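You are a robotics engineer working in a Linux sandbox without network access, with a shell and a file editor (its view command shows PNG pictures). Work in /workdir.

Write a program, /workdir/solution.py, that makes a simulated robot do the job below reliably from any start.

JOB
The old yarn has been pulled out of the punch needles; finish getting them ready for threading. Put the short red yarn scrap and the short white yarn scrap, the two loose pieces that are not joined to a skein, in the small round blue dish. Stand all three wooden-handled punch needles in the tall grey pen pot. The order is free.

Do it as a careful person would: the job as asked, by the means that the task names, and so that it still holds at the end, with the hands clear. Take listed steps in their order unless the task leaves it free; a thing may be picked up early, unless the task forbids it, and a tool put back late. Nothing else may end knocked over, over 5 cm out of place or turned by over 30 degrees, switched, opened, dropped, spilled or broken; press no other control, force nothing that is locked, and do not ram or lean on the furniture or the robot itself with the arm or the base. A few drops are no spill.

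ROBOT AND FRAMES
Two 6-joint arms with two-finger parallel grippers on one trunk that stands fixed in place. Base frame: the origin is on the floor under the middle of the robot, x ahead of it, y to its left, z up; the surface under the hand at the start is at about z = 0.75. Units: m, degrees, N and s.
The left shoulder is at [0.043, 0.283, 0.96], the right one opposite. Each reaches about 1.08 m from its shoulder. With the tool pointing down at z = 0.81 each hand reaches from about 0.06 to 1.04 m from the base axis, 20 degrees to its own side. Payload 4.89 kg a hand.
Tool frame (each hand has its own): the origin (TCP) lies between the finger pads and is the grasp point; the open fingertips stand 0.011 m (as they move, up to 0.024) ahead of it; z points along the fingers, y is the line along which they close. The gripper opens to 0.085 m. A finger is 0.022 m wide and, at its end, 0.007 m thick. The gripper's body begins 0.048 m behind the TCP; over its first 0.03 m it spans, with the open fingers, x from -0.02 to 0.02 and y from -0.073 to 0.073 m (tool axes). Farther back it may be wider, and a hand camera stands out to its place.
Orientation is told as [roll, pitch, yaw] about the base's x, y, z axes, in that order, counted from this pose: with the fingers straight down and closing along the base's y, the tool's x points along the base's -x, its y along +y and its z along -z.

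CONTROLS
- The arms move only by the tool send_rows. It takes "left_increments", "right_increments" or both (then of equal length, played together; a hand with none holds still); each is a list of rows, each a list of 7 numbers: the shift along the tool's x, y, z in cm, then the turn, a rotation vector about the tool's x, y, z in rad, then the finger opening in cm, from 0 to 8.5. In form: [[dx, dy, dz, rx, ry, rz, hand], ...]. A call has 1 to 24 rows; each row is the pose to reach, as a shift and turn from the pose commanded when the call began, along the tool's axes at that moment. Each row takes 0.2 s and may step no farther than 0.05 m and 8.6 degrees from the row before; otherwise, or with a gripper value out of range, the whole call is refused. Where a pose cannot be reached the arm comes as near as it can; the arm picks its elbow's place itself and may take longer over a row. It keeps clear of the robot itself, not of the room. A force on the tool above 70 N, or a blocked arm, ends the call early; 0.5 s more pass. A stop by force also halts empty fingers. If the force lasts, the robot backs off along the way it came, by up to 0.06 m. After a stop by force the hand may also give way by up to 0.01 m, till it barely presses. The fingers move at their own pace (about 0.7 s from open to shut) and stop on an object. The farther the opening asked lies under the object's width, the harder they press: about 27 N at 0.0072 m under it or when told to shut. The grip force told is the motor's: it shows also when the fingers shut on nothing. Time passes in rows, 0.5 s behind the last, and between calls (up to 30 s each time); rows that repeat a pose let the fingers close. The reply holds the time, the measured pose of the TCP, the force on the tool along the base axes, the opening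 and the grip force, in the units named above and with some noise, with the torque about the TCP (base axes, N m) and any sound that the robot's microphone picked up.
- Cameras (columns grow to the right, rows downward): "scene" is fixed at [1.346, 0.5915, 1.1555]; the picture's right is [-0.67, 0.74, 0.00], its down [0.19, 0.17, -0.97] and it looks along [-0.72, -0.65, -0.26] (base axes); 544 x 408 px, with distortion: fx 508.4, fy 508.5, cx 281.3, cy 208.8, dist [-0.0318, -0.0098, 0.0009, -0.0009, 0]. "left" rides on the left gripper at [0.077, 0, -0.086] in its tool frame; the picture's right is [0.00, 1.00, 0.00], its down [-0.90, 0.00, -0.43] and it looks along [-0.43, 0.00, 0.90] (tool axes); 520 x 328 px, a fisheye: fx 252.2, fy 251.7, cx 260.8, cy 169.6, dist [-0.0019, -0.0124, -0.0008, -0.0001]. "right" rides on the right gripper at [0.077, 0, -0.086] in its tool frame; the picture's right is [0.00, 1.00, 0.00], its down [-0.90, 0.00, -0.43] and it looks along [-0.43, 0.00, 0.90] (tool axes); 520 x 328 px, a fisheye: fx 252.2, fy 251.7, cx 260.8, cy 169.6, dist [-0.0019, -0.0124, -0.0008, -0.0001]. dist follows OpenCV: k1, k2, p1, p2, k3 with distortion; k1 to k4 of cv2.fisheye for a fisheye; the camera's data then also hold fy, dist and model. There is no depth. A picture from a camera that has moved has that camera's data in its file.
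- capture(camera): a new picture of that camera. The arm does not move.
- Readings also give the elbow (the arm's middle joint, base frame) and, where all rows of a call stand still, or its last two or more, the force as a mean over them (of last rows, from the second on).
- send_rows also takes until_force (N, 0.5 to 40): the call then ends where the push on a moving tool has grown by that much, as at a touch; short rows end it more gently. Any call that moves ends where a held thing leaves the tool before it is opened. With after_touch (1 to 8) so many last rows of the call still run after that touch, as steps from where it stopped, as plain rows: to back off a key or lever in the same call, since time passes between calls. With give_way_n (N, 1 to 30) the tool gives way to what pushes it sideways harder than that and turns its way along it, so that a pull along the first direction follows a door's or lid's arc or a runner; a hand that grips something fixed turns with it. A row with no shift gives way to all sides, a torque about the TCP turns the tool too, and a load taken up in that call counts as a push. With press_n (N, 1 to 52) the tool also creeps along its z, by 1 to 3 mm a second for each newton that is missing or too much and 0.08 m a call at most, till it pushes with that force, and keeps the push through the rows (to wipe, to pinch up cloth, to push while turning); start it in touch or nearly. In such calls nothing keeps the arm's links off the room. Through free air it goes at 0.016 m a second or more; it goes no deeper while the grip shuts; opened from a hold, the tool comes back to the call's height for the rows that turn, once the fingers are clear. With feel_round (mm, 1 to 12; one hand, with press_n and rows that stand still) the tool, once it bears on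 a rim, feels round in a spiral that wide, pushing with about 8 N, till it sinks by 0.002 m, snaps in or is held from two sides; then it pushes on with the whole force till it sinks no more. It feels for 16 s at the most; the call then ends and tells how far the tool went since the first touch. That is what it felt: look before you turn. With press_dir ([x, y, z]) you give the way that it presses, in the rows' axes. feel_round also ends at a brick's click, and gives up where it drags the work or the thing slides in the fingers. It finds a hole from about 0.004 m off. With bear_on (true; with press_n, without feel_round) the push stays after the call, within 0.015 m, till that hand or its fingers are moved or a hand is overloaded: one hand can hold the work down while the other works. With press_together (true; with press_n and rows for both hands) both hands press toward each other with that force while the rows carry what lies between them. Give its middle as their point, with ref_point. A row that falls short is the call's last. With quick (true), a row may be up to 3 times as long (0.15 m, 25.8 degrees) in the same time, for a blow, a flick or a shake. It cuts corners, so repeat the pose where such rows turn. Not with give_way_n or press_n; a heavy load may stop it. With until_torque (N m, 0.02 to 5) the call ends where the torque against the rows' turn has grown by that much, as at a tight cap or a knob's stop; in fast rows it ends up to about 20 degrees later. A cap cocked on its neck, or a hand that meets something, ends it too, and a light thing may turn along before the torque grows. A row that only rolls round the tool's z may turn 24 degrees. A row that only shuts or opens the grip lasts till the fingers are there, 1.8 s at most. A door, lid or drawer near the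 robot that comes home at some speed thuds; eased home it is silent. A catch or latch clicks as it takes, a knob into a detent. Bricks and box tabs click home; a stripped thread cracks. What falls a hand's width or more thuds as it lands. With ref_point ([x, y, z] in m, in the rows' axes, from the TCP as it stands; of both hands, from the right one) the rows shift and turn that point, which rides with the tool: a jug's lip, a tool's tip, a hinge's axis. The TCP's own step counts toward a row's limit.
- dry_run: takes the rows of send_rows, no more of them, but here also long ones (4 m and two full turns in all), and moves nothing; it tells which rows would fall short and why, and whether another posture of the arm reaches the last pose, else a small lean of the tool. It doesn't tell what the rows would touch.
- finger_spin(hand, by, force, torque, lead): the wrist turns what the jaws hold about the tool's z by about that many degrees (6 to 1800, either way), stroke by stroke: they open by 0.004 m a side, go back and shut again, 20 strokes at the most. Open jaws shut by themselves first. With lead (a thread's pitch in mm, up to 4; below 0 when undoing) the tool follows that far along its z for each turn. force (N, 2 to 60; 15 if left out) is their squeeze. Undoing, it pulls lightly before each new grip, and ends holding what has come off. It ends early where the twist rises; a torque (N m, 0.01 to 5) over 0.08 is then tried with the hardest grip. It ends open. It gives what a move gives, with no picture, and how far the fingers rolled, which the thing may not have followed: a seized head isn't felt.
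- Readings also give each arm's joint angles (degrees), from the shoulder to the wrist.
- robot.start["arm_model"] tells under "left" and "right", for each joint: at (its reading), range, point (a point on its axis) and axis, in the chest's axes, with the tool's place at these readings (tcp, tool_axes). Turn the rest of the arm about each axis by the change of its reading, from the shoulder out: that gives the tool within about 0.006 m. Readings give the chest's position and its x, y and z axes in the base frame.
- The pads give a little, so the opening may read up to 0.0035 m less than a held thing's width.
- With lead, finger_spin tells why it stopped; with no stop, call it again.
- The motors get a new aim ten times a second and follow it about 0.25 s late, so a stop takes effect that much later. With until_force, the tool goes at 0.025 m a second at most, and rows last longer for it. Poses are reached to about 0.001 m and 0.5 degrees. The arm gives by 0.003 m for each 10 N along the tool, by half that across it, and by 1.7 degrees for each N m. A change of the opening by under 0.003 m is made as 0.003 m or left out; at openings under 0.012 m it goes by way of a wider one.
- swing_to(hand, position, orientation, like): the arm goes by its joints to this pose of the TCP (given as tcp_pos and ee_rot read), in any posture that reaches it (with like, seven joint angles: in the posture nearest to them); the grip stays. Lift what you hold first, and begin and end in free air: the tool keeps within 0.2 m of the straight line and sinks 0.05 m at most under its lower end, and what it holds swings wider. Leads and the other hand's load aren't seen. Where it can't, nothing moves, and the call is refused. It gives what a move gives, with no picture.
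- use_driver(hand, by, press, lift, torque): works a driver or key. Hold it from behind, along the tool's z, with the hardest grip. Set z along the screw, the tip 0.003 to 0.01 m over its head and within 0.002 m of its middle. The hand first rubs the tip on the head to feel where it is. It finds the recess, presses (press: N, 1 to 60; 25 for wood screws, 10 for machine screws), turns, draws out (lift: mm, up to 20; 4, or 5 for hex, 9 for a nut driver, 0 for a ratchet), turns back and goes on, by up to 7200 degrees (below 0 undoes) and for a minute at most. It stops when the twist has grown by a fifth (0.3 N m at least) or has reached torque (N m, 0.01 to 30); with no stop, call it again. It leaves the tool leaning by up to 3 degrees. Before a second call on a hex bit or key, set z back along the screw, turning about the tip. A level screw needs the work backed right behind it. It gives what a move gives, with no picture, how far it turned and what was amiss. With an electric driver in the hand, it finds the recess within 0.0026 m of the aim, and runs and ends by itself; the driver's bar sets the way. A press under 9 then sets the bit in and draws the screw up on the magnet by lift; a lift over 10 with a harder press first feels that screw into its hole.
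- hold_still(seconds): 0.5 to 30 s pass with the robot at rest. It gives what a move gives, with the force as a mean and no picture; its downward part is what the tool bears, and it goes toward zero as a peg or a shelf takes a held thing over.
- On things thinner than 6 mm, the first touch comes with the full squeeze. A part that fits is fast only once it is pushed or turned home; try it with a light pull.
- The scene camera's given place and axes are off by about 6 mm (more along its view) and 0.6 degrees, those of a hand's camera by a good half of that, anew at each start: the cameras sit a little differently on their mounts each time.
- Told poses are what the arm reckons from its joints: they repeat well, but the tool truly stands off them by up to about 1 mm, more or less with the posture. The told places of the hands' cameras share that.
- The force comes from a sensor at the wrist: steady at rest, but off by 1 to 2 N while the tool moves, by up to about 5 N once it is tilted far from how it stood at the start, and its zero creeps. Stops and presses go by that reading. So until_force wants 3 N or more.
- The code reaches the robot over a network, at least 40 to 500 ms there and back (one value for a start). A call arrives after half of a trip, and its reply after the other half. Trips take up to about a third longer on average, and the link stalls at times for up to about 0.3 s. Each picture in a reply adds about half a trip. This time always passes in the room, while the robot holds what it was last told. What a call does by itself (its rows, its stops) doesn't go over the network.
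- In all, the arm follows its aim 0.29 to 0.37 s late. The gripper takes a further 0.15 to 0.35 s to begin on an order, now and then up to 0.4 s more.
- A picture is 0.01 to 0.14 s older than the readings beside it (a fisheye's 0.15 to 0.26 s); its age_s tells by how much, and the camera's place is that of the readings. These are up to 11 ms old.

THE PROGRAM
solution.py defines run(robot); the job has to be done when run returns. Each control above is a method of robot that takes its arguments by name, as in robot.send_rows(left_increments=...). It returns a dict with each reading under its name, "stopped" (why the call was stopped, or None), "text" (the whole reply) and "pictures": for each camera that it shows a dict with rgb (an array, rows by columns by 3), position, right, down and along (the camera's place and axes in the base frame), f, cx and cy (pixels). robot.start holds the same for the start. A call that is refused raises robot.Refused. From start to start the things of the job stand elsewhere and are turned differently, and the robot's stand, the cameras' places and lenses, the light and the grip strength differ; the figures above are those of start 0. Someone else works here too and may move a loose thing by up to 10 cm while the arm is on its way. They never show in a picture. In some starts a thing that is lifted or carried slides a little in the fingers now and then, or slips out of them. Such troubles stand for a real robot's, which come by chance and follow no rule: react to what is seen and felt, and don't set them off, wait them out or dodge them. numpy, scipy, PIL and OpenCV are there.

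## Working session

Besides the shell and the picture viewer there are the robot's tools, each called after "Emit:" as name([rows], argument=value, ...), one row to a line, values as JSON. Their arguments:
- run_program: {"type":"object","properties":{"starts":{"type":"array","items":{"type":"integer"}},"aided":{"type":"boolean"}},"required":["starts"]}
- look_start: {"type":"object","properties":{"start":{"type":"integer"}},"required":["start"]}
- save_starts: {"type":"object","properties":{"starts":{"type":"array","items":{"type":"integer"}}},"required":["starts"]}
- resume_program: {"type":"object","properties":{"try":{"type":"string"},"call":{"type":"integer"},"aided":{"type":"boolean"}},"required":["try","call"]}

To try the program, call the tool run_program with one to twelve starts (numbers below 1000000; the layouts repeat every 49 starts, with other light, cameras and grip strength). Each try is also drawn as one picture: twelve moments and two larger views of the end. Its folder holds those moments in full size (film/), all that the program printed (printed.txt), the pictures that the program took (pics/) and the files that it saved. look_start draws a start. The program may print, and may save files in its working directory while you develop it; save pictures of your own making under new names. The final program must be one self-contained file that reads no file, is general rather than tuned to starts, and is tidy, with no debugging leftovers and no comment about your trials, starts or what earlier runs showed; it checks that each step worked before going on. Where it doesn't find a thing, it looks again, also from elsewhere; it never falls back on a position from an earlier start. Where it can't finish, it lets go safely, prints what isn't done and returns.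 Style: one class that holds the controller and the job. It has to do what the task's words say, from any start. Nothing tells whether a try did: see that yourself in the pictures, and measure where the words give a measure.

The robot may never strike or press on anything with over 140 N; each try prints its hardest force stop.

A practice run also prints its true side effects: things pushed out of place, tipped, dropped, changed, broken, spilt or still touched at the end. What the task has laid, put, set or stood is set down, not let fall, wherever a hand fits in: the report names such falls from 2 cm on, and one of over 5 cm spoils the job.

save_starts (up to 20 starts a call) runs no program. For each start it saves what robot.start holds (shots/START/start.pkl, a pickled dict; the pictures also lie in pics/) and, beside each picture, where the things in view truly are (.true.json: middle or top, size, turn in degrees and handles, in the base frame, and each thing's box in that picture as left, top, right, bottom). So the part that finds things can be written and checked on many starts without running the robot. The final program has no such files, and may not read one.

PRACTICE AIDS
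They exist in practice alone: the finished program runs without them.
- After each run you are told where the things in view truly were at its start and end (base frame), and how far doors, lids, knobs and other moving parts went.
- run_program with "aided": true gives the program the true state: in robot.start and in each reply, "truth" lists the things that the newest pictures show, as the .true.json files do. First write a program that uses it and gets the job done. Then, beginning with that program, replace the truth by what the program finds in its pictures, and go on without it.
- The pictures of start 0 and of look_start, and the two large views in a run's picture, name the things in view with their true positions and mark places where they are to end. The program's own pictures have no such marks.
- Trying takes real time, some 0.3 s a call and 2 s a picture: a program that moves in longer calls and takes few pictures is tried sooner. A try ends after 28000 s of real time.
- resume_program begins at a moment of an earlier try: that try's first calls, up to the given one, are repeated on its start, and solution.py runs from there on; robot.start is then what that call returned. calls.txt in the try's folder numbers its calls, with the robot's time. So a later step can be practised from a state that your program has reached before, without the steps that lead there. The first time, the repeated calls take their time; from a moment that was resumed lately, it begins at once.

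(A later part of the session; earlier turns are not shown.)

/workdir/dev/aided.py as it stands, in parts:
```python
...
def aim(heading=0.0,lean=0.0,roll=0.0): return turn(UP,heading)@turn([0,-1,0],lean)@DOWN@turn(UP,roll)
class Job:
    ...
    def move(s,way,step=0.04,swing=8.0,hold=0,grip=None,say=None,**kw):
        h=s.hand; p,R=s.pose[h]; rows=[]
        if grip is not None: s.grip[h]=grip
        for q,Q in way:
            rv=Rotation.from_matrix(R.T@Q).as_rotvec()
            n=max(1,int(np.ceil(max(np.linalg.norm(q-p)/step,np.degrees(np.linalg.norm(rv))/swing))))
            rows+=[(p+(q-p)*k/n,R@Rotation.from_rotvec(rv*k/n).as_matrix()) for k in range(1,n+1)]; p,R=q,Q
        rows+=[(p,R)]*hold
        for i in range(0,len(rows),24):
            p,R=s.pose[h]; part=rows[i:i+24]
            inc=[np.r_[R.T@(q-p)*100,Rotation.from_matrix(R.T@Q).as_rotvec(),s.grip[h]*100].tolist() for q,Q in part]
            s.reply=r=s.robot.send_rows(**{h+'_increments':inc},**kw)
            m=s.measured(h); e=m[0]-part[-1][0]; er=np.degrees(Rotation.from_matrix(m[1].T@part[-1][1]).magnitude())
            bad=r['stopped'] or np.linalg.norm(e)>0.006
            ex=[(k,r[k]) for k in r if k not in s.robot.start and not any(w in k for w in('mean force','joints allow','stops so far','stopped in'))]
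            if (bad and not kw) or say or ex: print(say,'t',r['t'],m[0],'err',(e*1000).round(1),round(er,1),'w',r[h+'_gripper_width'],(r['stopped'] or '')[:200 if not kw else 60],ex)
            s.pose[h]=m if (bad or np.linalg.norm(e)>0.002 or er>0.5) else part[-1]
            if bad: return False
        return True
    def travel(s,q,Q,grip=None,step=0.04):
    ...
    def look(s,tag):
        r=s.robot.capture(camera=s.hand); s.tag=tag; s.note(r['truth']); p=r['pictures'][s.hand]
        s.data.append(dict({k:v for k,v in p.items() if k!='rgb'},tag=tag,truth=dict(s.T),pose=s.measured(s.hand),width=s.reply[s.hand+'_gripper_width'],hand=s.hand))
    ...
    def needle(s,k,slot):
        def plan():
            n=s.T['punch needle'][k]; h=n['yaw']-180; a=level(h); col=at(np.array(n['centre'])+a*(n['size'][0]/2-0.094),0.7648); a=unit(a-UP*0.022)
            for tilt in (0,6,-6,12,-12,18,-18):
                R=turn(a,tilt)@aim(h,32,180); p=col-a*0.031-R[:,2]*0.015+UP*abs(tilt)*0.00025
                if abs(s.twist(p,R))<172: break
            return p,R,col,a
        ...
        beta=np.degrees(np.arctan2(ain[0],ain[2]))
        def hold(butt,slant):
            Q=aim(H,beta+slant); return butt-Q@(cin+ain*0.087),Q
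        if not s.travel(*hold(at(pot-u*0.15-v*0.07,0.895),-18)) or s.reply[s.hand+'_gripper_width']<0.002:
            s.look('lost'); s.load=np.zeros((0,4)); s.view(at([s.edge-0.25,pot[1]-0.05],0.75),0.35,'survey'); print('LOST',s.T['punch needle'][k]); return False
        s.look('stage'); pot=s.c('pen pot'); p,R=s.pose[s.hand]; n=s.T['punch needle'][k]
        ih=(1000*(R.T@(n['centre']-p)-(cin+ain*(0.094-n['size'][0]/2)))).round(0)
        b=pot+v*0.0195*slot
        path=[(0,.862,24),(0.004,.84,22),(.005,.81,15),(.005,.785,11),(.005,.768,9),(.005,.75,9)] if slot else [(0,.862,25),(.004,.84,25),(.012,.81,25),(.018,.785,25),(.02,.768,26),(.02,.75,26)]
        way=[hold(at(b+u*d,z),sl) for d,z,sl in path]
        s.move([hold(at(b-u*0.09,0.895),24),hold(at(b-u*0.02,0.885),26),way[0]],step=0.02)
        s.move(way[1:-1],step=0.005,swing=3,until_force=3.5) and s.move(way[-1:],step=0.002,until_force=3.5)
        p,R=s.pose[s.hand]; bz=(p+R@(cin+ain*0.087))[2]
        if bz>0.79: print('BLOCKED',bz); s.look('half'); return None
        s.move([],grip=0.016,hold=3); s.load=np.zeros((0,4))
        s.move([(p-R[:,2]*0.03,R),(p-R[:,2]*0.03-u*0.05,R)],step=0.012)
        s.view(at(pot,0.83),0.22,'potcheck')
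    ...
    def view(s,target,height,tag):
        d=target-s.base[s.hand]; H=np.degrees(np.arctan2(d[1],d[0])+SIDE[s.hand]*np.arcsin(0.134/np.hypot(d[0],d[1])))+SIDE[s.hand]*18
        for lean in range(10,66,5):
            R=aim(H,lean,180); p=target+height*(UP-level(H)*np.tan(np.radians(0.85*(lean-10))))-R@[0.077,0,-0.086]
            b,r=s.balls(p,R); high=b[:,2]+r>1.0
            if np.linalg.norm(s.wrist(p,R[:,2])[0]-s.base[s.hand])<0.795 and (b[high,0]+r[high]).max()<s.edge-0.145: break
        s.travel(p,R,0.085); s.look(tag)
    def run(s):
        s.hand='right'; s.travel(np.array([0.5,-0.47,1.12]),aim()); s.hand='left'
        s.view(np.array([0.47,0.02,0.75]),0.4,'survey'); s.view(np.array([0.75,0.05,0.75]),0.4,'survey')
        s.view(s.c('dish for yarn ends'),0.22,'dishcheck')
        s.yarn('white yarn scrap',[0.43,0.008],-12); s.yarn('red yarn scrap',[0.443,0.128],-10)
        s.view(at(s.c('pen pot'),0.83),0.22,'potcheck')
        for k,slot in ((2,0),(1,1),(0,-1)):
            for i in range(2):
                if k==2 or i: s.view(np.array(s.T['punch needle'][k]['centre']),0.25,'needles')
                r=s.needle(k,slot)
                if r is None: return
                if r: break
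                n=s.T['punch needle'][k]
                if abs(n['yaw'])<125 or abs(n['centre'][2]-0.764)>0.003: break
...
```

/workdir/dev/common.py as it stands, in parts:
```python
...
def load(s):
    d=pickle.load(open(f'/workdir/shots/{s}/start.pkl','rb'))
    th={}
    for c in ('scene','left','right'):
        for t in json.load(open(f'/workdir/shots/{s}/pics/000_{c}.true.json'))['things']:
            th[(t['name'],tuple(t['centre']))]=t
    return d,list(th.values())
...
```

View /workdir/view/a.png

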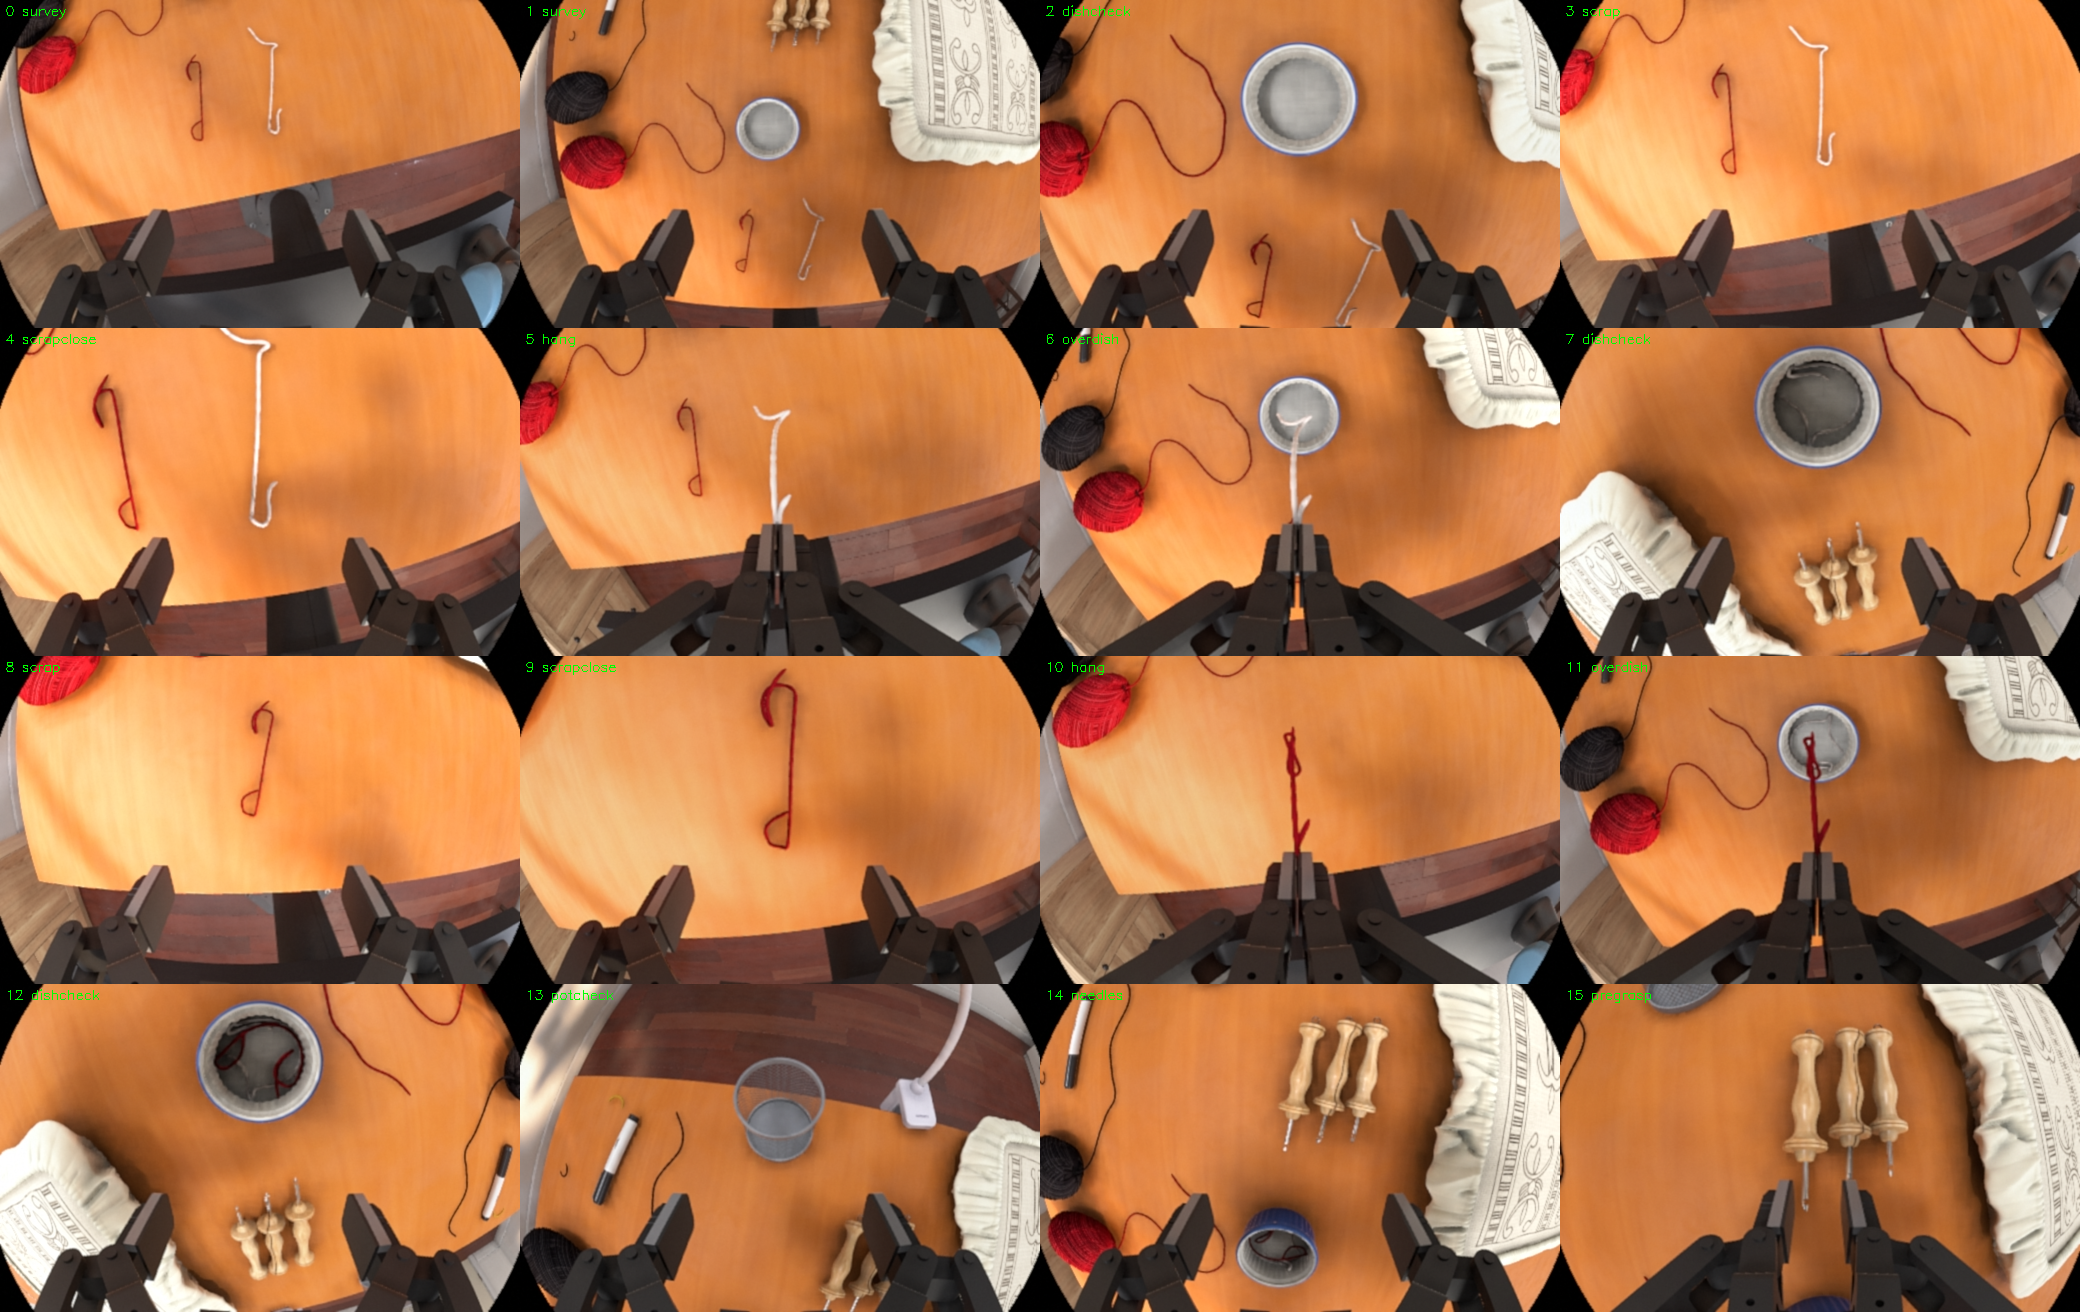

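View /workdir/view/b.png

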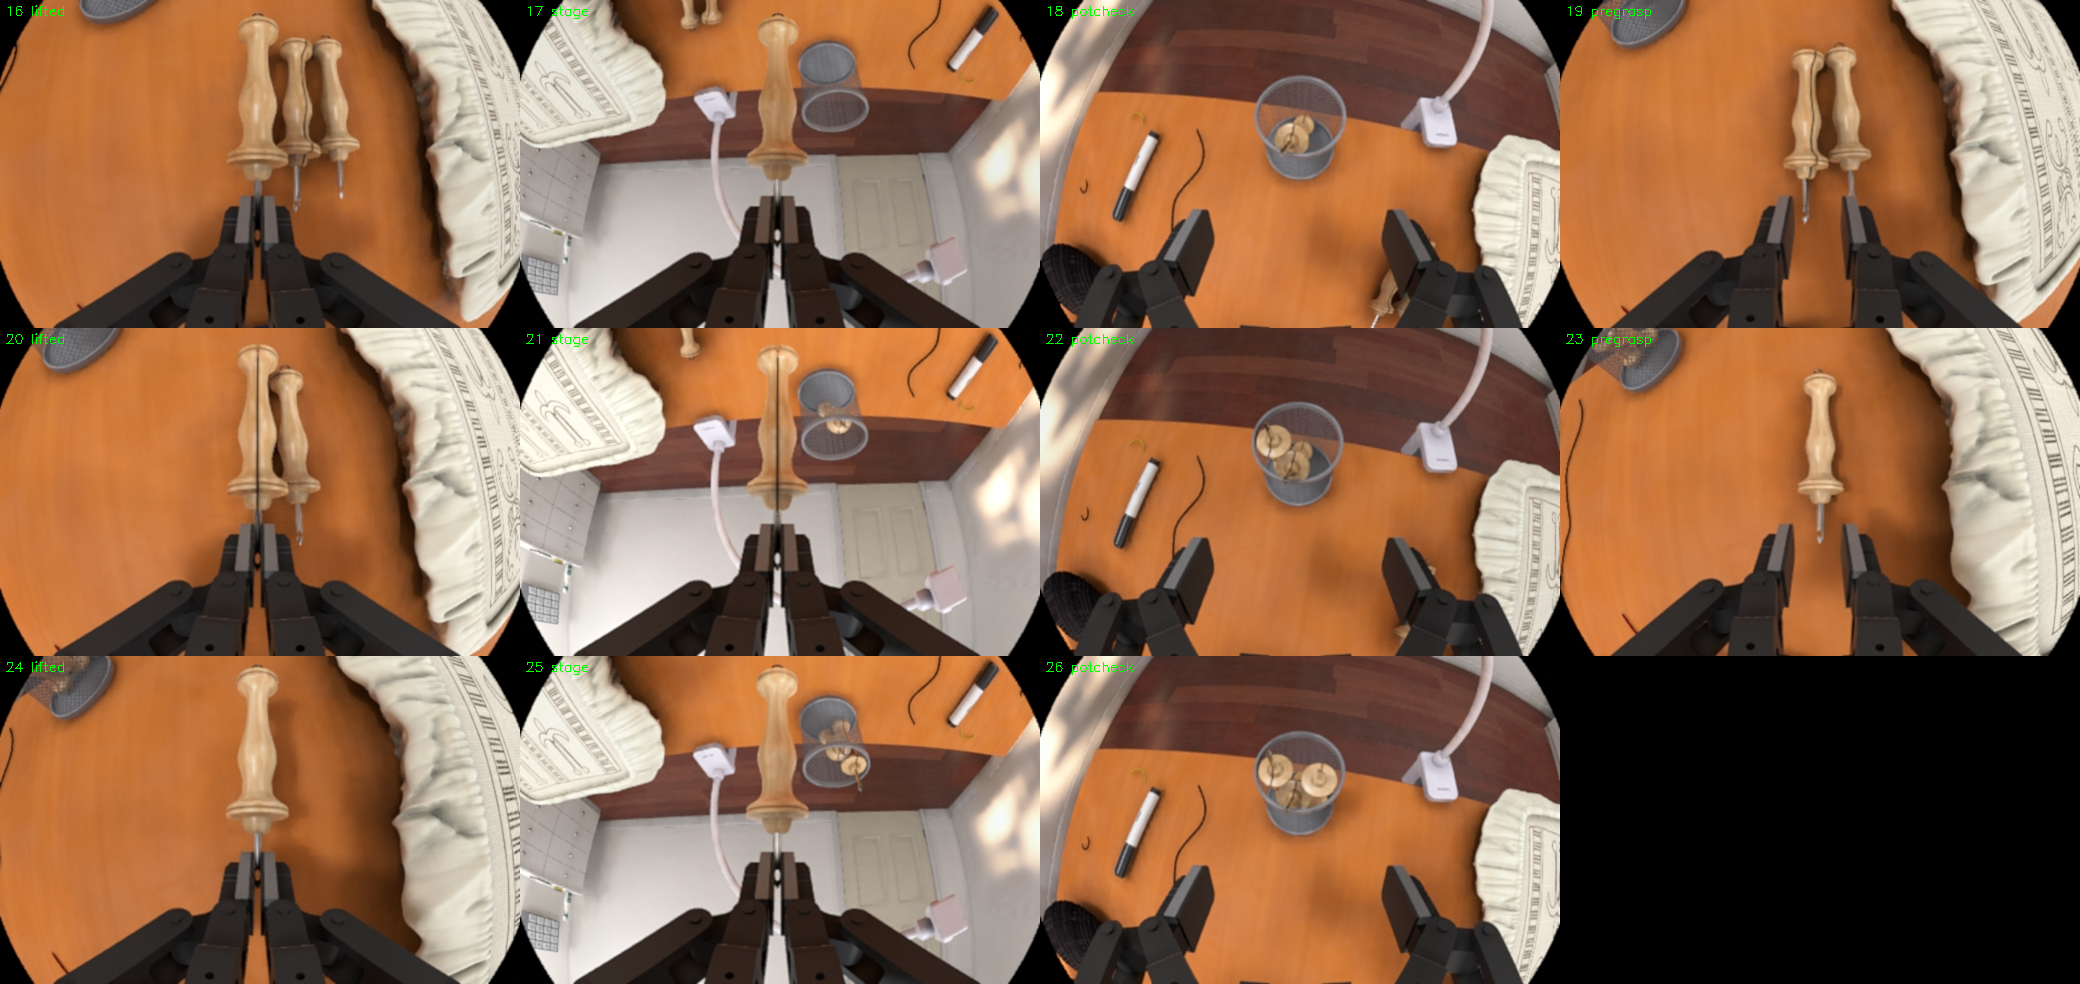

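```bash
cd /workdir && python3 - <<'E'
s=open('dev/aided.py').read()
s=s.replace("'stops so far','stopped in')","'stops so far','stopped in','hardest press')")
s=s.replace("aim(h,32,180); p=col-a*0.031-R[:,2]*0.015","aim(h,35,180); p=col-a*0.032-R[:,2]*0.0155")
s=s.replace("path=[(0,.862,24),(0.004,.84,22),(.005,.81,15),(.005,.785,11),(.005,.768,9),(.005,.75,9)] if slot else [(0,.862,25),(.004,.84,25),(.012,.81,25),(.018,.785,25),(.02,.768,26),(.02,.75,26)]",
"path=[(0,.862,24),(0.004,.84,22),(.005,.81,15),(.005,.785,11),(.005,.768,8),(.005,.75,8)] if slot else [(0,.862,24),(.004,.84,22),(.012,.81,16),(.018,.785,12),(.02,.768,9),(.02,.75,9)]")
s=s.replace("s.view(np.array([0.47,0.02,0.75]),0.4,'survey'); s.view(np.array([0.75,0.05,0.75]),0.4,'survey')",
"s.view(np.array([0.6,0.05,0.75]),0.4,'survey'); s.travel(np.array([0.68,0.05,1.03]),aim(-8,45,180)); s.look('edge')")
open('dev/aided.py','w').write(s); open('solution.py','w').write(s)
E
cd dev && python3 - <<'E'
from common import *
for s in range(30):
    d,th=load(s); g=lambda n:[t['centre'][:2] for t in th if t['name']==n]
    n=[t for t in th if t['name']=='punch needle' and t['size'][0]==0.136][0]['centre'][:2]
    p=np.array(g('pen pot')[0]); di=np.array(g('dish for yarn ends')[0])
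    print(s,n,'pot',(p-n).round(3),round(np.linalg.norm(p-[.06,.42]),3),'dish',(di-n).round(3),round(np.linalg.norm(p-di),3))
E
```

```text
0 [0.899, 0.014] pot [0.149 0.131] 1.026 dish [-0.19   0.053] 0.348
1 [0.799, -0.036] pot [0.142 0.187] 0.921 dish [-0.183 -0.007] 0.378
2 [0.799, -0.036] pot [-0.01   0.189] 0.776 dish [-0.226 -0.006] 0.291
3 [0.799, -0.036] pot [0.161 0.085] 0.973 dish [-0.235 -0.007] 0.407
4 [0.849, -0.036] pot [0.038 0.135] 0.887 dish [-0.193  0.053] 0.245
5 [0.849, -0.036] pot [-0.038  0.187] 0.798 dish [-0.226 -0.022] 0.281
6 [0.799, -0.086] pot [0.069 0.194] 0.866 dish [-0.254  0.004] 0.375
7 [0.849, -0.036] pot [0.169 0.178] 0.998 dish [-0.237 -0.012] 0.448
8 [0.799, 0.014] pot [0.159 0.089] 0.952 dish [-0.26   0.068] 0.42
9 [0.899, 0.014] pot [0.062 0.158] 0.935 dish [-0.25  -0.023] 0.361
10 [0.799, 0.014] pot [0.028 0.146] 0.81 dish [-0.243  0.059] 0.285
11 [0.899, -0.036] pot [0.135 0.119] 1.031 dish [-0.186 -0.011] 0.346
12 [0.849, -0.036] pot [0.119 0.186] 0.947 dish [-0.148  0.025] 0.312
13 [0.849, -0.086] pot [0.116 0.145] 0.974 dish [-0.252  0.009] 0.392
14 [0.899, -0.036] pot [0.129 0.181] 1.006 dish [-0.247  0.028] 0.406
15 [0.849, -0.086] pot [0.048 0.162] 0.905 dish [-0.264  0.043] 0.334
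16 [0.849, -0.036] pot [-0.03   0.158] 0.815 dish [-0.17   0.035] 0.186
17 [0.849, -0.036] pot [0.049 0.142] 0.895 dish [-0.246 -0.004] 0.329
18 [0.799, -0.086] pot [0.052 0.145] 0.869 dish [-0.191 -0.012] 0.289
19 [0.899, -0.086] pot [0.141 0.184] 1.032 dish [-0.195  0.045] 0.364
20 [0.849, -0.036] pot [0.024 0.186] 0.857 dish [-0.177 -0.009] 0.28
21 [0.899, -0.086] pot [0.032 0.177] 0.931 dish [-0.199  0.063] 0.258
22 [0.849, 0.014] pot [0.098 0.148] 0.924 dish [-0.24   0.037] 0.356
23 [0.799, 0.014] pot [0.052 0.19 ] 0.82 dish [-0.194 -0.006] 0.315
24 [0.849, -0.086] pot [0.153 0.049] 1.047 dish [-0.174 -0.014] 0.333
25 [0.849, -0.086] pot [0.054 0.189] 0.901 dish [-0.211 -0.004] 0.328
26 [0.899, -0.086] pot [0.121 0.139] 1.028 dish [-0.233  0.007] 0.378
27 [0.849, -0.036] pot [0.139 0.203] 0.962 dish [-0.25   0.055] 0.416
28 [0.899, -0.036] pot [0.058 0.16 ] 0.945 dish [-0.235 -0.01 ] 0.339
29 [0.899, -0.086] pot [0.104 0.19 ] 0.995 dish [-0.166  0.034] 0.312
```

Emit:
run_program(starts=[50,53,56,60,62,63,65,70,71,75,76,78], aided=true)

```text
start 50: the program ran to its end; ended at 243 s after 101 calls; force stops 0; side effects: none; picture: runs/008_start50/film.png
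truly, at the start (base frame, m): white yarn scrap middle [0.392, -0.051, 0.753]; dish for yarn ends middle [0.616, -0.043, 0.773], turned -155.0 degrees; red yarn scrap middle [0.402, 0.066, 0.753]; punch needle middle [0.801, -0.067, 0.764], turned 171.0 degrees; pen pot middle [0.941, 0.151, 0.799], turned 173.0 degrees; punch needle middle [0.799, -0.036, 0.764], turned 168.0 degrees; punch needle middle [0.792, -0.001, 0.764], turned 170.0 degrees; embroidery frame middle [0.795, -0.38, 0.787], turned 90.0 degrees; yarn skein middle [0.564, 0.35, 0.79], turned 90.0 degrees; red yarn middle [0.595, 0.161, 0.753]; yarn skein middle [0.689, 0.38, 0.79], turned 90.0 degrees
truly, at the end (base frame, m): dish for yarn ends middle [0.616, -0.043, 0.773], turned -155.0 degrees; red yarn scrap middle [0.616, -0.037, 0.763]; punch needle middle [0.935, 0.133, 0.819], turned 173.0 degrees; pen pot middle [0.941, 0.151, 0.799], turned 173.0 degrees; punch needle middle [0.941, 0.171, 0.82], turned 173.0 degrees; punch needle middle [0.933, 0.152, 0.812], turned 174.0 degrees; phone holder's jaw middle [0.969, 0.201, 1.034], slid to -0.0 (shut 0.0, open 0.02); black yarn middle [0.812, 0.246, 0.754]; marker pen middle [0.87, 0.315, 0.759], turned 168.0 degrees; red yarn middle [0.595, 0.161, 0.753]; yellow yarn snippet middle [0.961, 0.351, 0.751]; yarn skein middle [0.689, 0.38, 0.79], turned 90.0 degrees; black yarn snippet middle [0.83, 0.429, 0.751]; yarn skein middle [0.564, 0.35, 0.79], turned 90.0 degrees
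truly, parts that move: phone holder's jaw slides from 0 (shut) to 20 (open) mm: -0 at the start, -0 to -0 on the way, -0 at the end
w [-0.006  0.003 -0.012] 0.769
r [ 0.     0.006 -0.01 ] 0.77
[-3. -1. -1.] z 0.7594 [([-8, 1, 14], 176)]
[-1.  0. -0.] z 0.7579 [([-8, -1, 13], 178), ([-2, 20, 21], 181)]
[-2. -1.  0.] z 0.7598 [([-8, 0, 13], 179), ([-2, 20, 21], 178), ([-4, -18, 20], 178)]

start 53: the program ran to its end; ended at 240 s after 101 calls; force stops 0; side effects: none; picture: runs/008_start53/film.png
truly, at the start (base frame, m): white yarn scrap middle [0.442, -0.051, 0.753]; dish for yarn ends middle [0.656, 0.017, 0.773], turned 67.0 degrees; red yarn scrap middle [0.452, 0.066, 0.753]; punch needle middle [0.851, -0.067, 0.764], turned 171.0 degrees; pen pot middle [0.887, 0.099, 0.799], turned -30.0 degrees; punch needle middle [0.849, -0.036, 0.764], turned 168.0 degrees; punch needle middle [0.842, -0.001, 0.764], turned 170.0 degrees; yarn skein middle [0.614, 0.35, 0.79], turned 90.0 degrees; yarn skein middle [0.739, 0.38, 0.79], turned 90.0 degrees; red yarn middle [0.645, 0.161, 0.753]; black yarn middle [0.861, 0.247, 0.754]; embroidery frame middle [0.845, -0.379, 0.787], turned 90.0 degrees
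truly, at the end (base frame, m): white yarn scrap middle [0.651, 0.018, 0.76]; dish for yarn ends middle [0.656, 0.017, 0.773], turned 67.0 degrees; red yarn scrap middle [0.656, 0.024, 0.763]; punch needle middle [0.884, 0.08, 0.819], turned 173.0 degrees; pen pot middle [0.887, 0.1, 0.799], turned -31.0 degrees; punch needle middle [0.882, 0.119, 0.82], turned 172.0 degrees; punch needle middle [0.879, 0.1, 0.813], turned 176.0 degrees; black yarn middle [0.861, 0.247, 0.754]; red yarn middle [0.645, 0.161, 0.753]; marker pen middle [0.92, 0.315, 0.759], turned 168.0 degrees; yarn skein middle [0.739, 0.38, 0.79], turned 90.0 degrees; yarn skein middle [0.614, 0.35, 0.79], turned 90.0 degrees; yellow yarn snippet middle [1.011, 0.351, 0.751]; black yarn snippet middle [0.88, 0.429, 0.751]
truly, parts that move: phone holder's jaw slides from 0 (shut) to 20 (open) mm: -0 at the start, -0 to -0 on the way, -0 at the end
w [-0.005  0.001 -0.013] 0.769
r [ 0.     0.007 -0.01 ] 0.768
[-1.  1.  2.] z 0.7605 [([-8, -1, 14], 184)]
[-0.  1. -1.] z 0.7602 [([-8, -2, 14], 184), ([-8, 18, 21], 184)]
[-2. -0.  3.] z 0.7599 [([-8, -1, 14], 185), ([-8, 18, 21], 181), ([0, -20, 20], 182)]

start 56: the program ran to its end; ended at 217 s after 101 calls; force stops 0; side effects: none; picture: runs/008_start56/film.png
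truly, at the start (base frame, m): white yarn scrap middle [0.442, -0.051, 0.753]; dish for yarn ends middle [0.612, -0.048, 0.773], turned 68.0 degrees; red yarn scrap middle [0.452, 0.066, 0.753]; punch needle middle [0.851, -0.067, 0.764], turned 171.0 degrees; pen pot middle [1.018, 0.142, 0.799], turned 88.0 degrees; punch needle middle [0.849, -0.036, 0.764], turned 168.0 degrees; punch needle middle [0.842, -0.001, 0.764], turned 170.0 degrees; yarn skein middle [0.614, 0.35, 0.79], turned 90.0 degrees; yarn skein middle [0.739, 0.38, 0.79], turned 90.0 degrees; red yarn middle [0.645, 0.161, 0.753]; phone holder's jaw middle [1.019, 0.201, 1.034], slid to -0.0 (shut 0.0, open 0.02); black yarn middle [0.862, 0.246, 0.754]; marker pen middle [0.92, 0.315, 0.759], turned 168.0 degrees
truly, at the end (base frame, m): white yarn scrap middle [0.605, -0.048, 0.762]; dish for yarn ends middle [0.612, -0.048, 0.773], turned 68.0 degrees; red yarn scrap middle [0.612, -0.042, 0.762]; punch needle middle [1.011, 0.122, 0.819], turned 173.0 degrees; pen pot middle [1.017, 0.141, 0.799], turned 88.0 degrees; punch needle middle [1.015, 0.16, 0.82], turned 175.0 degrees; punch needle middle [1.009, 0.141, 0.812], turned 178.0 degrees; phone holder's jaw middle [1.019, 0.201, 1.034], slid to -0.0 (shut 0.0, open 0.02); black yarn middle [0.862, 0.246, 0.754]; marker pen middle [0.92, 0.315, 0.759], turned 168.0 degrees; yellow yarn snippet middle [1.011, 0.351, 0.751]; red yarn middle [0.645, 0.161, 0.753]; yarn skein middle [0.739, 0.38, 0.79], turned 90.0 degrees; black yarn snippet middle [0.88, 0.429, 0.751]; yarn skein middle [0.614, 0.35, 0.79], turned 90.0 degrees
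truly, parts that move: phone holder's jaw slides from 0 (shut) to 20 (open) mm: -0 at the start, -0 to -0 on the way, -0 at the end
w [-0.007 -0.001 -0.01 ] 0.781
r [ 0.     0.006 -0.011] 0.768
[ 1. -1.  0.] z 0.7606 [([-8, -1, 13], 180)]
[ 1. -1.  0.] z 0.7606 [([-8, -1, 13], 180), ([-4, 20, 21], 182)]
[ 1. -1. -1.] z 0.7615 [([-8, -1, 13], 182), ([-3, 19, 21], 179), ([-5, -19, 20], 177)]

start 60: the program ran to its end; ended at 227 s after 101 calls; force stops 0; side effects: none; picture: runs/008_start60/film.png
truly, at the start (base frame, m): white yarn scrap middle [0.492, -0.051, 0.753]; dish for yarn ends middle [0.713, -0.047, 0.773], turned 46.0 degrees; red yarn scrap middle [0.502, 0.066, 0.753]; punch needle middle [0.901, -0.067, 0.764], turned 171.0 degrees; pen pot middle [1.034, 0.083, 0.799], turned 135.0 degrees; punch needle middle [0.899, -0.036, 0.764], turned 168.0 degrees; punch needle middle [0.892, -0.001, 0.764], turned 170.0 degrees; yarn skein middle [0.664, 0.35, 0.79], turned 90.0 degrees; red yarn middle [0.695, 0.161, 0.753]; yarn skein middle [0.789, 0.38, 0.79], turned 90.0 degrees
truly, at the end (base frame, m): dish for yarn ends middle [0.713, -0.047, 0.773], turned 46.0 degrees; red yarn scrap middle [0.714, -0.042, 0.762]; punch needle middle [1.028, 0.063, 0.819], turned 169.0 degrees; pen pot middle [1.034, 0.083, 0.799], turned 135.0 degrees; punch needle middle [1.034, 0.103, 0.82], turned 170.0 degrees; punch needle middle [1.026, 0.083, 0.813], turned 172.0 degrees; phone holder's jaw middle [1.069, 0.201, 1.034], slid to -0.0 (shut 0.0, open 0.02); black yarn middle [0.912, 0.246, 0.754]; marker pen middle [0.97, 0.315, 0.759], turned 168.0 degrees; red yarn middle [0.695, 0.161, 0.753]; yellow yarn snippet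 middle [1.061, 0.351, 0.751]; yarn skein middle [0.789, 0.38, 0.79], turned 90.0 degrees; black yarn snippet middle [0.93, 0.429, 0.751]; yarn skein middle [0.664, 0.35, 0.79], turned 90.0 degrees
truly, parts that move: phone holder's jaw slides from 0 (shut) to 20 (open) mm: -0 at the start, -0 to -0 on the way, -0 at the end
w [-0.005  0.002 -0.012] 0.773
r [ 0.001  0.005 -0.011] 0.768
[ 1.  0. -0.] z 0.761 [([-8, 1, 14], 176)]
[-1.  0.  0.] z 0.7595 [([-8, -1, 14], 179), ([-2, 20, 21], 178)]
[ 0. -1.  0.] z 0.761 [([-8, -1, 14], 179), ([-2, 20, 21], 177), ([-3, -21, 20], 176)]

start 62: the program ran to its end; ended at 242 s after 101 calls; force stops 0; side effects: none; picture: runs/008_start62/film.png
truly, at the start (base frame, m): white yarn scrap middle [0.442, -0.101, 0.753]; dish for yarn ends middle [0.597, -0.077, 0.773], turned -87.0 degrees; red yarn scrap middle [0.452, 0.016, 0.753]; punch needle middle [0.851, -0.117, 0.764], turned 171.0 degrees; pen pot middle [0.965, 0.059, 0.799], turned -55.0 degrees; punch needle middle [0.849, -0.086, 0.764], turned 168.0 degrees; punch needle middle [0.842, -0.051, 0.764], turned 170.0 degrees; yarn skein middle [0.614, 0.3, 0.79], turned 90.0 degrees; red yarn middle [0.645, 0.111, 0.753]; yarn skein middle [0.739, 0.33, 0.79], turned 90.0 degrees; embroidery frame middle [0.845, -0.429, 0.787], turned 90.0 degrees
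truly, at the end (base frame, m): white yarn scrap middle [0.591, -0.077, 0.761]; dish for yarn ends middle [0.597, -0.077, 0.773], turned -87.0 degrees; red yarn scrap middle [0.596, -0.069, 0.764]; punch needle middle [0.961, 0.039, 0.819], turned 178.0 degrees; pen pot middle [0.965, 0.059, 0.799], turned -56.0 degrees; punch needle middle [0.959, 0.078, 0.821], turned 169.0 degrees; punch needle middle [0.957, 0.059, 0.813], turned 177.0 degrees; phone holder's jaw middle [1.019, 0.152, 1.034], slid to -0.0 (shut 0.0, open 0.02); black yarn middle [0.861, 0.197, 0.754]; marker pen middle [0.92, 0.265, 0.759], turned 168.0 degrees; red yarn middle [0.645, 0.111, 0.753]; yellow yarn snippet middle [1.011, 0.301, 0.751]; yarn skein middle [0.739, 0.33, 0.79], turned 90.0 degrees; black yarn snippet middle [0.88, 0.379, 0.751]; yarn skein middle [0.614, 0.3, 0.79], turned 90.0 degrees
truly, parts that move: phone holder's jaw slides from 0 (shut) to 20 (open) mm: -0 at the start, -0 to -0 on the way, -0 at the end
w [-0.006  0.    -0.011] 0.776
r [-0.001  0.008 -0.009] 0.776
[ 1. -0. -0.] z 0.7613 [([-8, 0, 14], 177)]
[ 1.  1. -1.] z 0.7632 [([-9, -3, 14], 181), ([-9, 18, 22], 183)]
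[-3.  0.  4.] z 0.7615 [([-8, -1, 14], 187), ([-9, 18, 22], 179), ([-1, -20, 20], 188)]

start 63: the program ran to its end; ended at 237 s after 101 calls; force stops 0; side effects: none; picture: runs/008_start63/film.png
truly, at the start (base frame, m): white yarn scrap middle [0.492, -0.051, 0.753]; dish for yarn ends middle [0.652, -0.008, 0.773], turned -161.0 degrees; red yarn scrap middle [0.502, 0.066, 0.753]; punch needle middle [0.901, -0.067, 0.764], turned 171.0 degrees; pen pot middle [1.028, 0.145, 0.799], turned 7.0 degrees; punch needle middle [0.899, -0.036, 0.764], turned 168.0 degrees; punch needle middle [0.892, -0.001, 0.764], turned 170.0 degrees; yarn skein middle [0.664, 0.35, 0.79], turned 90.0 degrees; red yarn middle [0.695, 0.161, 0.753]; yarn skein middle [0.789, 0.38, 0.79], turned 90.0 degrees
truly, at the end (base frame, m): white yarn scrap middle [0.656, -0.002, 0.761]; dish for yarn ends middle [0.652, -0.008, 0.773], turned -161.0 degrees; red yarn scrap middle [0.651, -0.005, 0.767]; punch needle middle [1.023, 0.127, 0.819], turned 176.0 degrees; pen pot middle [1.027, 0.146, 0.799], turned 7.0 degrees; punch needle middle [1.025, 0.166, 0.82], turned 173.0 degrees; punch needle middle [1.019, 0.146, 0.813], turned 178.0 degrees; phone holder's jaw middle [1.069, 0.201, 1.034], slid to -0.0 (shut 0.0, open 0.02); black yarn middle [0.912, 0.246, 0.754]; marker pen middle [0.97, 0.315, 0.759], turned 168.0 degrees; red yarn middle [0.695, 0.161, 0.753]; yellow yarn snippet middle [1.061, 0.351, 0.751]; yarn skein middle [0.789, 0.38, 0.79], turned 90.0 degrees; black yarn snippet middle [0.93, 0.429, 0.751]; yarn skein middle [0.664, 0.35, 0.79], turned 90.0 degrees
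truly, parts that move: phone holder's jaw slides from 0 (shut) to 20 (open) mm: -0 at the start, -0 to -0 on the way, -0 at the end
w [ 0.002  0.004 -0.009] 0.777
r [-0.001  0.003 -0.006] 0.779
[1. 0. 3.] z 0.7618 [([-8, 0, 14], 179)]
[ 1.  1. -1.] z 0.7604 [([-8, -1, 14], 182), ([-3, 20, 21], 179)]
[ 3. -0.  1.] z 0.7642 [([-8, -1, 14], 182), ([-3, 20, 21], 177), ([-3, -19, 20], 180)]

start 65: the program ran to its end; ended at 220 s after 101 calls; force stops 0; side effects: none; picture: runs/008_start65/film.png
truly, at the start (base frame, m): white yarn scrap middle [0.442, -0.051, 0.753]; dish for yarn ends middle [0.679, -0.001, 0.773], turned -32.0 degrees; red yarn scrap middle [0.452, 0.066, 0.753]; punch needle middle [0.851, -0.067, 0.764], turned 171.0 degrees; pen pot middle [0.819, 0.122, 0.799], turned -61.0 degrees; punch needle middle [0.849, -0.036, 0.764], turned 168.0 degrees; punch needle middle [0.842, -0.001, 0.764], turned 170.0 degrees; yarn skein middle [0.614, 0.35, 0.79], turned 90.0 degrees; red yarn middle [0.645, 0.161, 0.753]
truly, at the end (base frame, m): white yarn scrap middle [0.672, 0.001, 0.761]; dish for yarn ends middle [0.679, -0.001, 0.773], turned -31.0 degrees; red yarn scrap middle [0.679, 0.006, 0.763]; punch needle middle [0.81, 0.105, 0.819], turned 166.0 degrees; pen pot middle [0.819, 0.123, 0.799], turned -61.0 degrees; punch needle middle [0.82, 0.143, 0.821], turned 164.0 degrees; punch needle middle [0.811, 0.126, 0.813], turned 168.0 degrees; red yarn middle [0.645, 0.161, 0.753]; black yarn middle [0.862, 0.246, 0.754]; yarn skein middle [0.739, 0.38, 0.79], turned 90.0 degrees; marker pen middle [0.92, 0.315, 0.759], turned 168.0 degrees; yarn skein middle [0.614, 0.35, 0.79], turned 90.0 degrees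; black yarn snippet middle [0.88, 0.429, 0.751]; yellow yarn snippet middle [1.011, 0.351, 0.751]
truly, parts that move: phone holder's jaw slides from 0 (shut) to 20 (open) mm: -0 at the start, -0 to -0 on the way, -0 at the end
w [-0.006  0.002 -0.011] 0.778
r [ 0.     0.007 -0.01 ] 0.769
[ 2.  0. -1.] z 0.7612 [([-8, -1, 14], 181)]
[ 2.  0. -1.] z 0.7603 [([-9, -2, 14], 182), ([-5, 18, 21], 181)]
[ 1.  0. -2.] z 0.7614 [([-8, 2, 14], 177), ([-2, 20, 22], 173), ([-6, -19, 20], 175)]

start 70: the program ran to its end; ended at 238 s after 101 calls; force stops 0; side effects: none; picture: runs/008_start70/film.png
truly, at the start (base frame, m): white yarn scrap middle [0.492, -0.101, 0.753]; dish for yarn ends middle [0.7, -0.023, 0.773], turned -88.0 degrees; red yarn scrap middle [0.502, 0.016, 0.753]; punch needle middle [0.901, -0.117, 0.764], turned 171.0 degrees; pen pot middle [0.931, 0.091, 0.799], turned -71.0 degrees; punch needle middle [0.899, -0.086, 0.764], turned 168.0 degrees; punch needle middle [0.892, -0.051, 0.764], turned 170.0 degrees; yarn skein middle [0.664, 0.3, 0.79], turned 90.0 degrees; red yarn middle [0.695, 0.111, 0.753]; yarn skein middle [0.789, 0.33, 0.79], turned 90.0 degrees
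truly, at the end (base frame, m): white yarn scrap middle [0.699, -0.028, 0.767]; dish for yarn ends middle [0.7, -0.023, 0.773], turned -88.0 degrees; red yarn scrap middle [0.7, -0.022, 0.764]; punch needle middle [0.925, 0.072, 0.819], turned 170.0 degrees; pen pot middle [0.93, 0.091, 0.799], turned -71.0 degrees; punch needle middle [0.932, 0.11, 0.82], turned 165.0 degrees; punch needle middle [0.922, 0.092, 0.812], turned 169.0 degrees; phone holder's jaw middle [1.069, 0.152, 1.034], slid to -0.0 (shut 0.0, open 0.02); black yarn middle [0.911, 0.197, 0.754]; red yarn middle [0.695, 0.111, 0.753]; marker pen middle [0.97, 0.265, 0.759], turned 168.0 degrees; yarn skein middle [0.789, 0.33, 0.79], turned 90.0 degrees; yarn skein middle [0.664, 0.3, 0.79], turned 90.0 degrees; yellow yarn snippet middle [1.061, 0.301, 0.751]; black yarn snippet middle [0.93, 0.379, 0.751]
truly, parts that move: phone holder's jaw slides from 0 (shut) to 20 (open) mm: -0 at the start, -0 to -0 on the way, -0 at the end
w [ 0.    -0.005 -0.005] 0.793
r [ 0.     0.001 -0.009] 0.773
[-2. -0.  2.] z 0.7627 [([-8, 2, 14], 176)]
[-1. -0.  1.] z 0.7589 [([-8, 0, 13], 178), ([-2, 20, 21], 174)]
[ 1. -1.  1.] z 0.7614 [([-8, 0, 13], 178), ([-1, 19, 21], 174), ([-2, -20, 20], 179)]

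start 71: the program ran to its end; ended at 218 s after 101 calls; force stops 0; side effects: none; picture: runs/008_start71/film.png
truly, at the start (base frame, m): white yarn scrap middle [0.442, -0.001, 0.753]; dish for yarn ends middle [0.609, 0.051, 0.773], turned -57.0 degrees; red yarn scrap middle [0.452, 0.116, 0.753]; punch needle middle [0.851, -0.017, 0.764], turned 171.0 degrees; pen pot middle [0.947, 0.162, 0.799], turned -69.0 degrees; punch needle middle [0.849, 0.014, 0.764], turned 168.0 degrees; punch needle middle [0.842, 0.049, 0.764], turned 170.0 degrees; yarn skein middle [0.614, 0.4, 0.79], turned 90.0 degrees; red yarn middle [0.645, 0.211, 0.753]
truly, at the end (base frame, m): dish for yarn ends middle [0.609, 0.051, 0.773], turned -57.0 degrees; red yarn scrap middle [0.61, 0.058, 0.762]; punch needle middle [0.938, 0.144, 0.819], turned 171.0 degrees; pen pot middle [0.946, 0.162, 0.799], turned -69.0 degrees; punch needle middle [0.944, 0.181, 0.82], turned 168.0 degrees; punch needle middle [0.938, 0.163, 0.812], turned 172.0 degrees; phone holder's jaw middle [1.019, 0.251, 1.034], slid to -0.0 (shut 0.0, open 0.02); black yarn middle [0.862, 0.296, 0.754]; marker pen middle [0.92, 0.365, 0.759], turned 168.0 degrees; red yarn middle [0.645, 0.211, 0.753]; yarn skein middle [0.739, 0.43, 0.79], turned 90.0 degrees; yellow yarn snippet middle [1.011, 0.401, 0.751]; black yarn snippet middle [0.88, 0.479, 0.751]; yarn skein middle [0.614, 0.4, 0.79], turned 90.0 degrees
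truly, parts that move: phone holder's jaw slides from 0 (shut) to 20 (open) mm: -0 at the start, -0 to -0 on the way, -0 at the end
w [-0.006  0.    -0.012] 0.773
r [ 0.001  0.007 -0.011] 0.768
[-1.  0. -1.] z 0.7603 [([-8, 0, 13], 175)]
[ 0.  0. -0.] z 0.76 [([-7, 0, 13], 175), ([-2, 20, 21], 175)]
[1. 1. 1.] z 0.7621 [([-8, 0, 13], 176), ([-3, 19, 21], 172), ([-7, -19, 20], 175)]

start 75: the program ran to its end; ended at 228 s after 101 calls; force stops 0; side effects: none; picture: runs/008_start75/film.png
truly, at the start (base frame, m): white yarn scrap middle [0.492, -0.101, 0.753]; dish for yarn ends middle [0.666, -0.079, 0.773], turned 132.0 degrees; red yarn scrap middle [0.502, 0.016, 0.753]; punch needle middle [0.901, -0.117, 0.764], turned 171.0 degrees; pen pot middle [1.02, 0.053, 0.799], turned 176.0 degrees; punch needle middle [0.899, -0.086, 0.764], turned 168.0 degrees; punch needle middle [0.892, -0.051, 0.764], turned 170.0 degrees; yarn skein middle [0.664, 0.3, 0.79], turned 90.0 degrees; red yarn middle [0.695, 0.111, 0.753]; embroidery frame middle [0.895, -0.43, 0.787], turned 90.0 degrees; yarn skein middle [0.789, 0.33, 0.79], turned 90.0 degrees
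truly, at the end (base frame, m): dish for yarn ends middle [0.666, -0.079, 0.773], turned 132.0 degrees; red yarn scrap middle [0.663, -0.071, 0.764]; punch needle middle [1.014, 0.033, 0.819], turned 169.0 degrees; pen pot middle [1.02, 0.053, 0.799], turned 176.0 degrees; punch needle middle [1.02, 0.072, 0.82], turned 170.0 degrees; punch needle middle [1.011, 0.053, 0.812], turned 174.0 degrees; phone holder's jaw middle [1.069, 0.151, 1.034], slid to -0.0 (shut 0.0, open 0.02); black yarn middle [0.912, 0.196, 0.754]; marker pen middle [0.97, 0.265, 0.759], turned 168.0 degrees; red yarn middle [0.695, 0.111, 0.753]; yellow yarn snippet middle [1.061, 0.301, 0.751]; yarn skein middle [0.789, 0.33, 0.79], turned 90.0 degrees; black yarn snippet middle [0.93, 0.379, 0.751]; yarn skein middle [0.664, 0.3, 0.79], turned 90.0 degrees
truly, parts that move: phone holder's jaw slides from 0 (shut) to 20 (open) mm: -0 at the start, -0 to -0 on the way, -0 at the end
w [-0.005  0.002 -0.012] 0.771
r [-0.003  0.008 -0.009] 0.775
[-3.  0. -0.] z 0.7579 [([-8, -1, 13], 183)]
[-2.  0. -1.] z 0.7566 [([-8, -1, 13], 183), ([-3, 19, 21], 179)]
[-2.  0.  0.] z 0.7598 [([-9, -1, 13], 183), ([-3, 19, 21], 179), ([-3, -21, 20], 178)]

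start 76: the program ran to its end; ended at 233 s after 101 calls; force stops 0; side effects: none; picture: runs/008_start76/film.png
truly, at the start (base frame, m): white yarn scrap middle [0.442, -0.051, 0.753]; dish for yarn ends middle [0.599, 0.019, 0.773], turned 146.0 degrees; red yarn scrap middle [0.452, 0.066, 0.753]; punch needle middle [0.851, -0.067, 0.764], turned 171.0 degrees; pen pot middle [0.988, 0.167, 0.799], turned -98.0 degrees; punch needle middle [0.849, -0.036, 0.764], turned 168.0 degrees; punch needle middle [0.842, -0.001, 0.764], turned 170.0 degrees; yarn skein middle [0.614, 0.35, 0.79], turned 90.0 degrees; embroidery frame middle [0.845, -0.379, 0.787], turned 90.0 degrees; red yarn middle [0.645, 0.161, 0.753]; yarn skein middle [0.739, 0.38, 0.79], turned 90.0 degrees
truly, at the end (base frame, m): dish for yarn ends middle [0.599, 0.019, 0.773], turned 146.0 degrees; red yarn scrap middle [0.602, 0.024, 0.762]; punch needle middle [0.981, 0.149, 0.819], turned 173.0 degrees; pen pot middle [0.987, 0.167, 0.799], turned -98.0 degrees; punch needle middle [0.984, 0.186, 0.82], turned 173.0 degrees; punch needle middle [0.98, 0.168, 0.812], turned 173.0 degrees; phone holder's jaw middle [1.019, 0.202, 1.034], slid to -0.0 (shut 0.0, open 0.02); black yarn middle [0.861, 0.247, 0.754]; marker pen middle [0.92, 0.315, 0.759], turned 168.0 degrees; red yarn middle [0.645, 0.161, 0.753]; yellow yarn snippet middle [1.011, 0.351, 0.751]; yarn skein middle [0.739, 0.38, 0.79], turned 90.0 degrees; black yarn snippet middle [0.88, 0.429, 0.751]; yarn skein middle [0.614, 0.35, 0.79], turned 90.0 degrees
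truly, parts that move: phone holder's jaw slides from 0 (shut) to 20 (open) mm: -0 at the start, -0 to -0 on the way, -0 at the end
w [-0.004  0.003 -0.012] 0.771
r [ 0.003  0.005 -0.011] 0.768
[ 2. -1.  0.] z 0.7621 [([-8, 3, 14], 172)]
[3. 0. 0.] z 0.7616 [([-8, -1, 14], 177), ([-6, 20, 21], 181)]
[-0. -1.  0.] z 0.7618 [([-7, 1, 13], 176), ([-4, 19, 21], 176), ([-5, -18, 20], 176)]

start 78: the program ran to its end; ended at 246 s after 101 calls; force stops 0; side effects: none; picture: runs/008_start78/film.png
truly, at the start (base frame, m): white yarn scrap middle [0.492, -0.101, 0.753]; dish for yarn ends middle [0.733, -0.052, 0.773], turned -32.0 degrees; red yarn scrap middle [0.502, 0.016, 0.753]; punch needle middle [0.901, -0.117, 0.764], turned 171.0 degrees; pen pot middle [1.003, 0.104, 0.799], turned -28.0 degrees; punch needle middle [0.899, -0.086, 0.764], turned 168.0 degrees; punch needle middle [0.892, -0.051, 0.764], turned 170.0 degrees; yarn skein middle [0.664, 0.3, 0.79], turned 90.0 degrees; red yarn middle [0.695, 0.111, 0.753]
truly, at the end (base frame, m): dish for yarn ends middle [0.733, -0.052, 0.773], turned -32.0 degrees; red yarn scrap middle [0.733, -0.045, 0.763]; punch needle middle [0.997, 0.085, 0.819], turned 173.0 degrees; pen pot middle [1.003, 0.104, 0.799], turned -28.0 degrees; punch needle middle [1.001, 0.124, 0.82], turned 176.0 degrees; punch needle middle [0.995, 0.104, 0.813], turned 180.0 degrees; phone holder's jaw middle [1.069, 0.151, 1.034], slid to -0.0 (shut 0.0, open 0.02); black yarn middle [0.912, 0.196, 0.754]; marker pen middle [0.97, 0.265, 0.759], turned 168.0 degrees; red yarn middle [0.695, 0.111, 0.753]; yarn skein middle [0.789, 0.33, 0.79], turned 90.0 degrees; yellow yarn snippet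 middle [1.061, 0.301, 0.751]; black yarn snippet middle [0.93, 0.379, 0.751]; yarn skein middle [0.664, 0.3, 0.79], turned 90.0 degrees
truly, parts that move: phone holder's jaw slides from 0 (shut) to 20 (open) mm: -0 at the start, -0 to -0 on the way, -0 at the end
w [-0.005  0.003 -0.013] 0.77
r [ 0.     0.007 -0.01 ] 0.768
[-1.  1. -1.] z 0.7603 [([-8, -2, 14], 185)]
[-1.  2.  1.] z 0.7599 [([-8, -2, 14], 185), ([-4, 20, 21], 184)]
[-1.  1. -0.] z 0.7606 [([-8, -1, 14], 187), ([-4, 20, 21], 183), ([-4, -20, 20], 180)]
```

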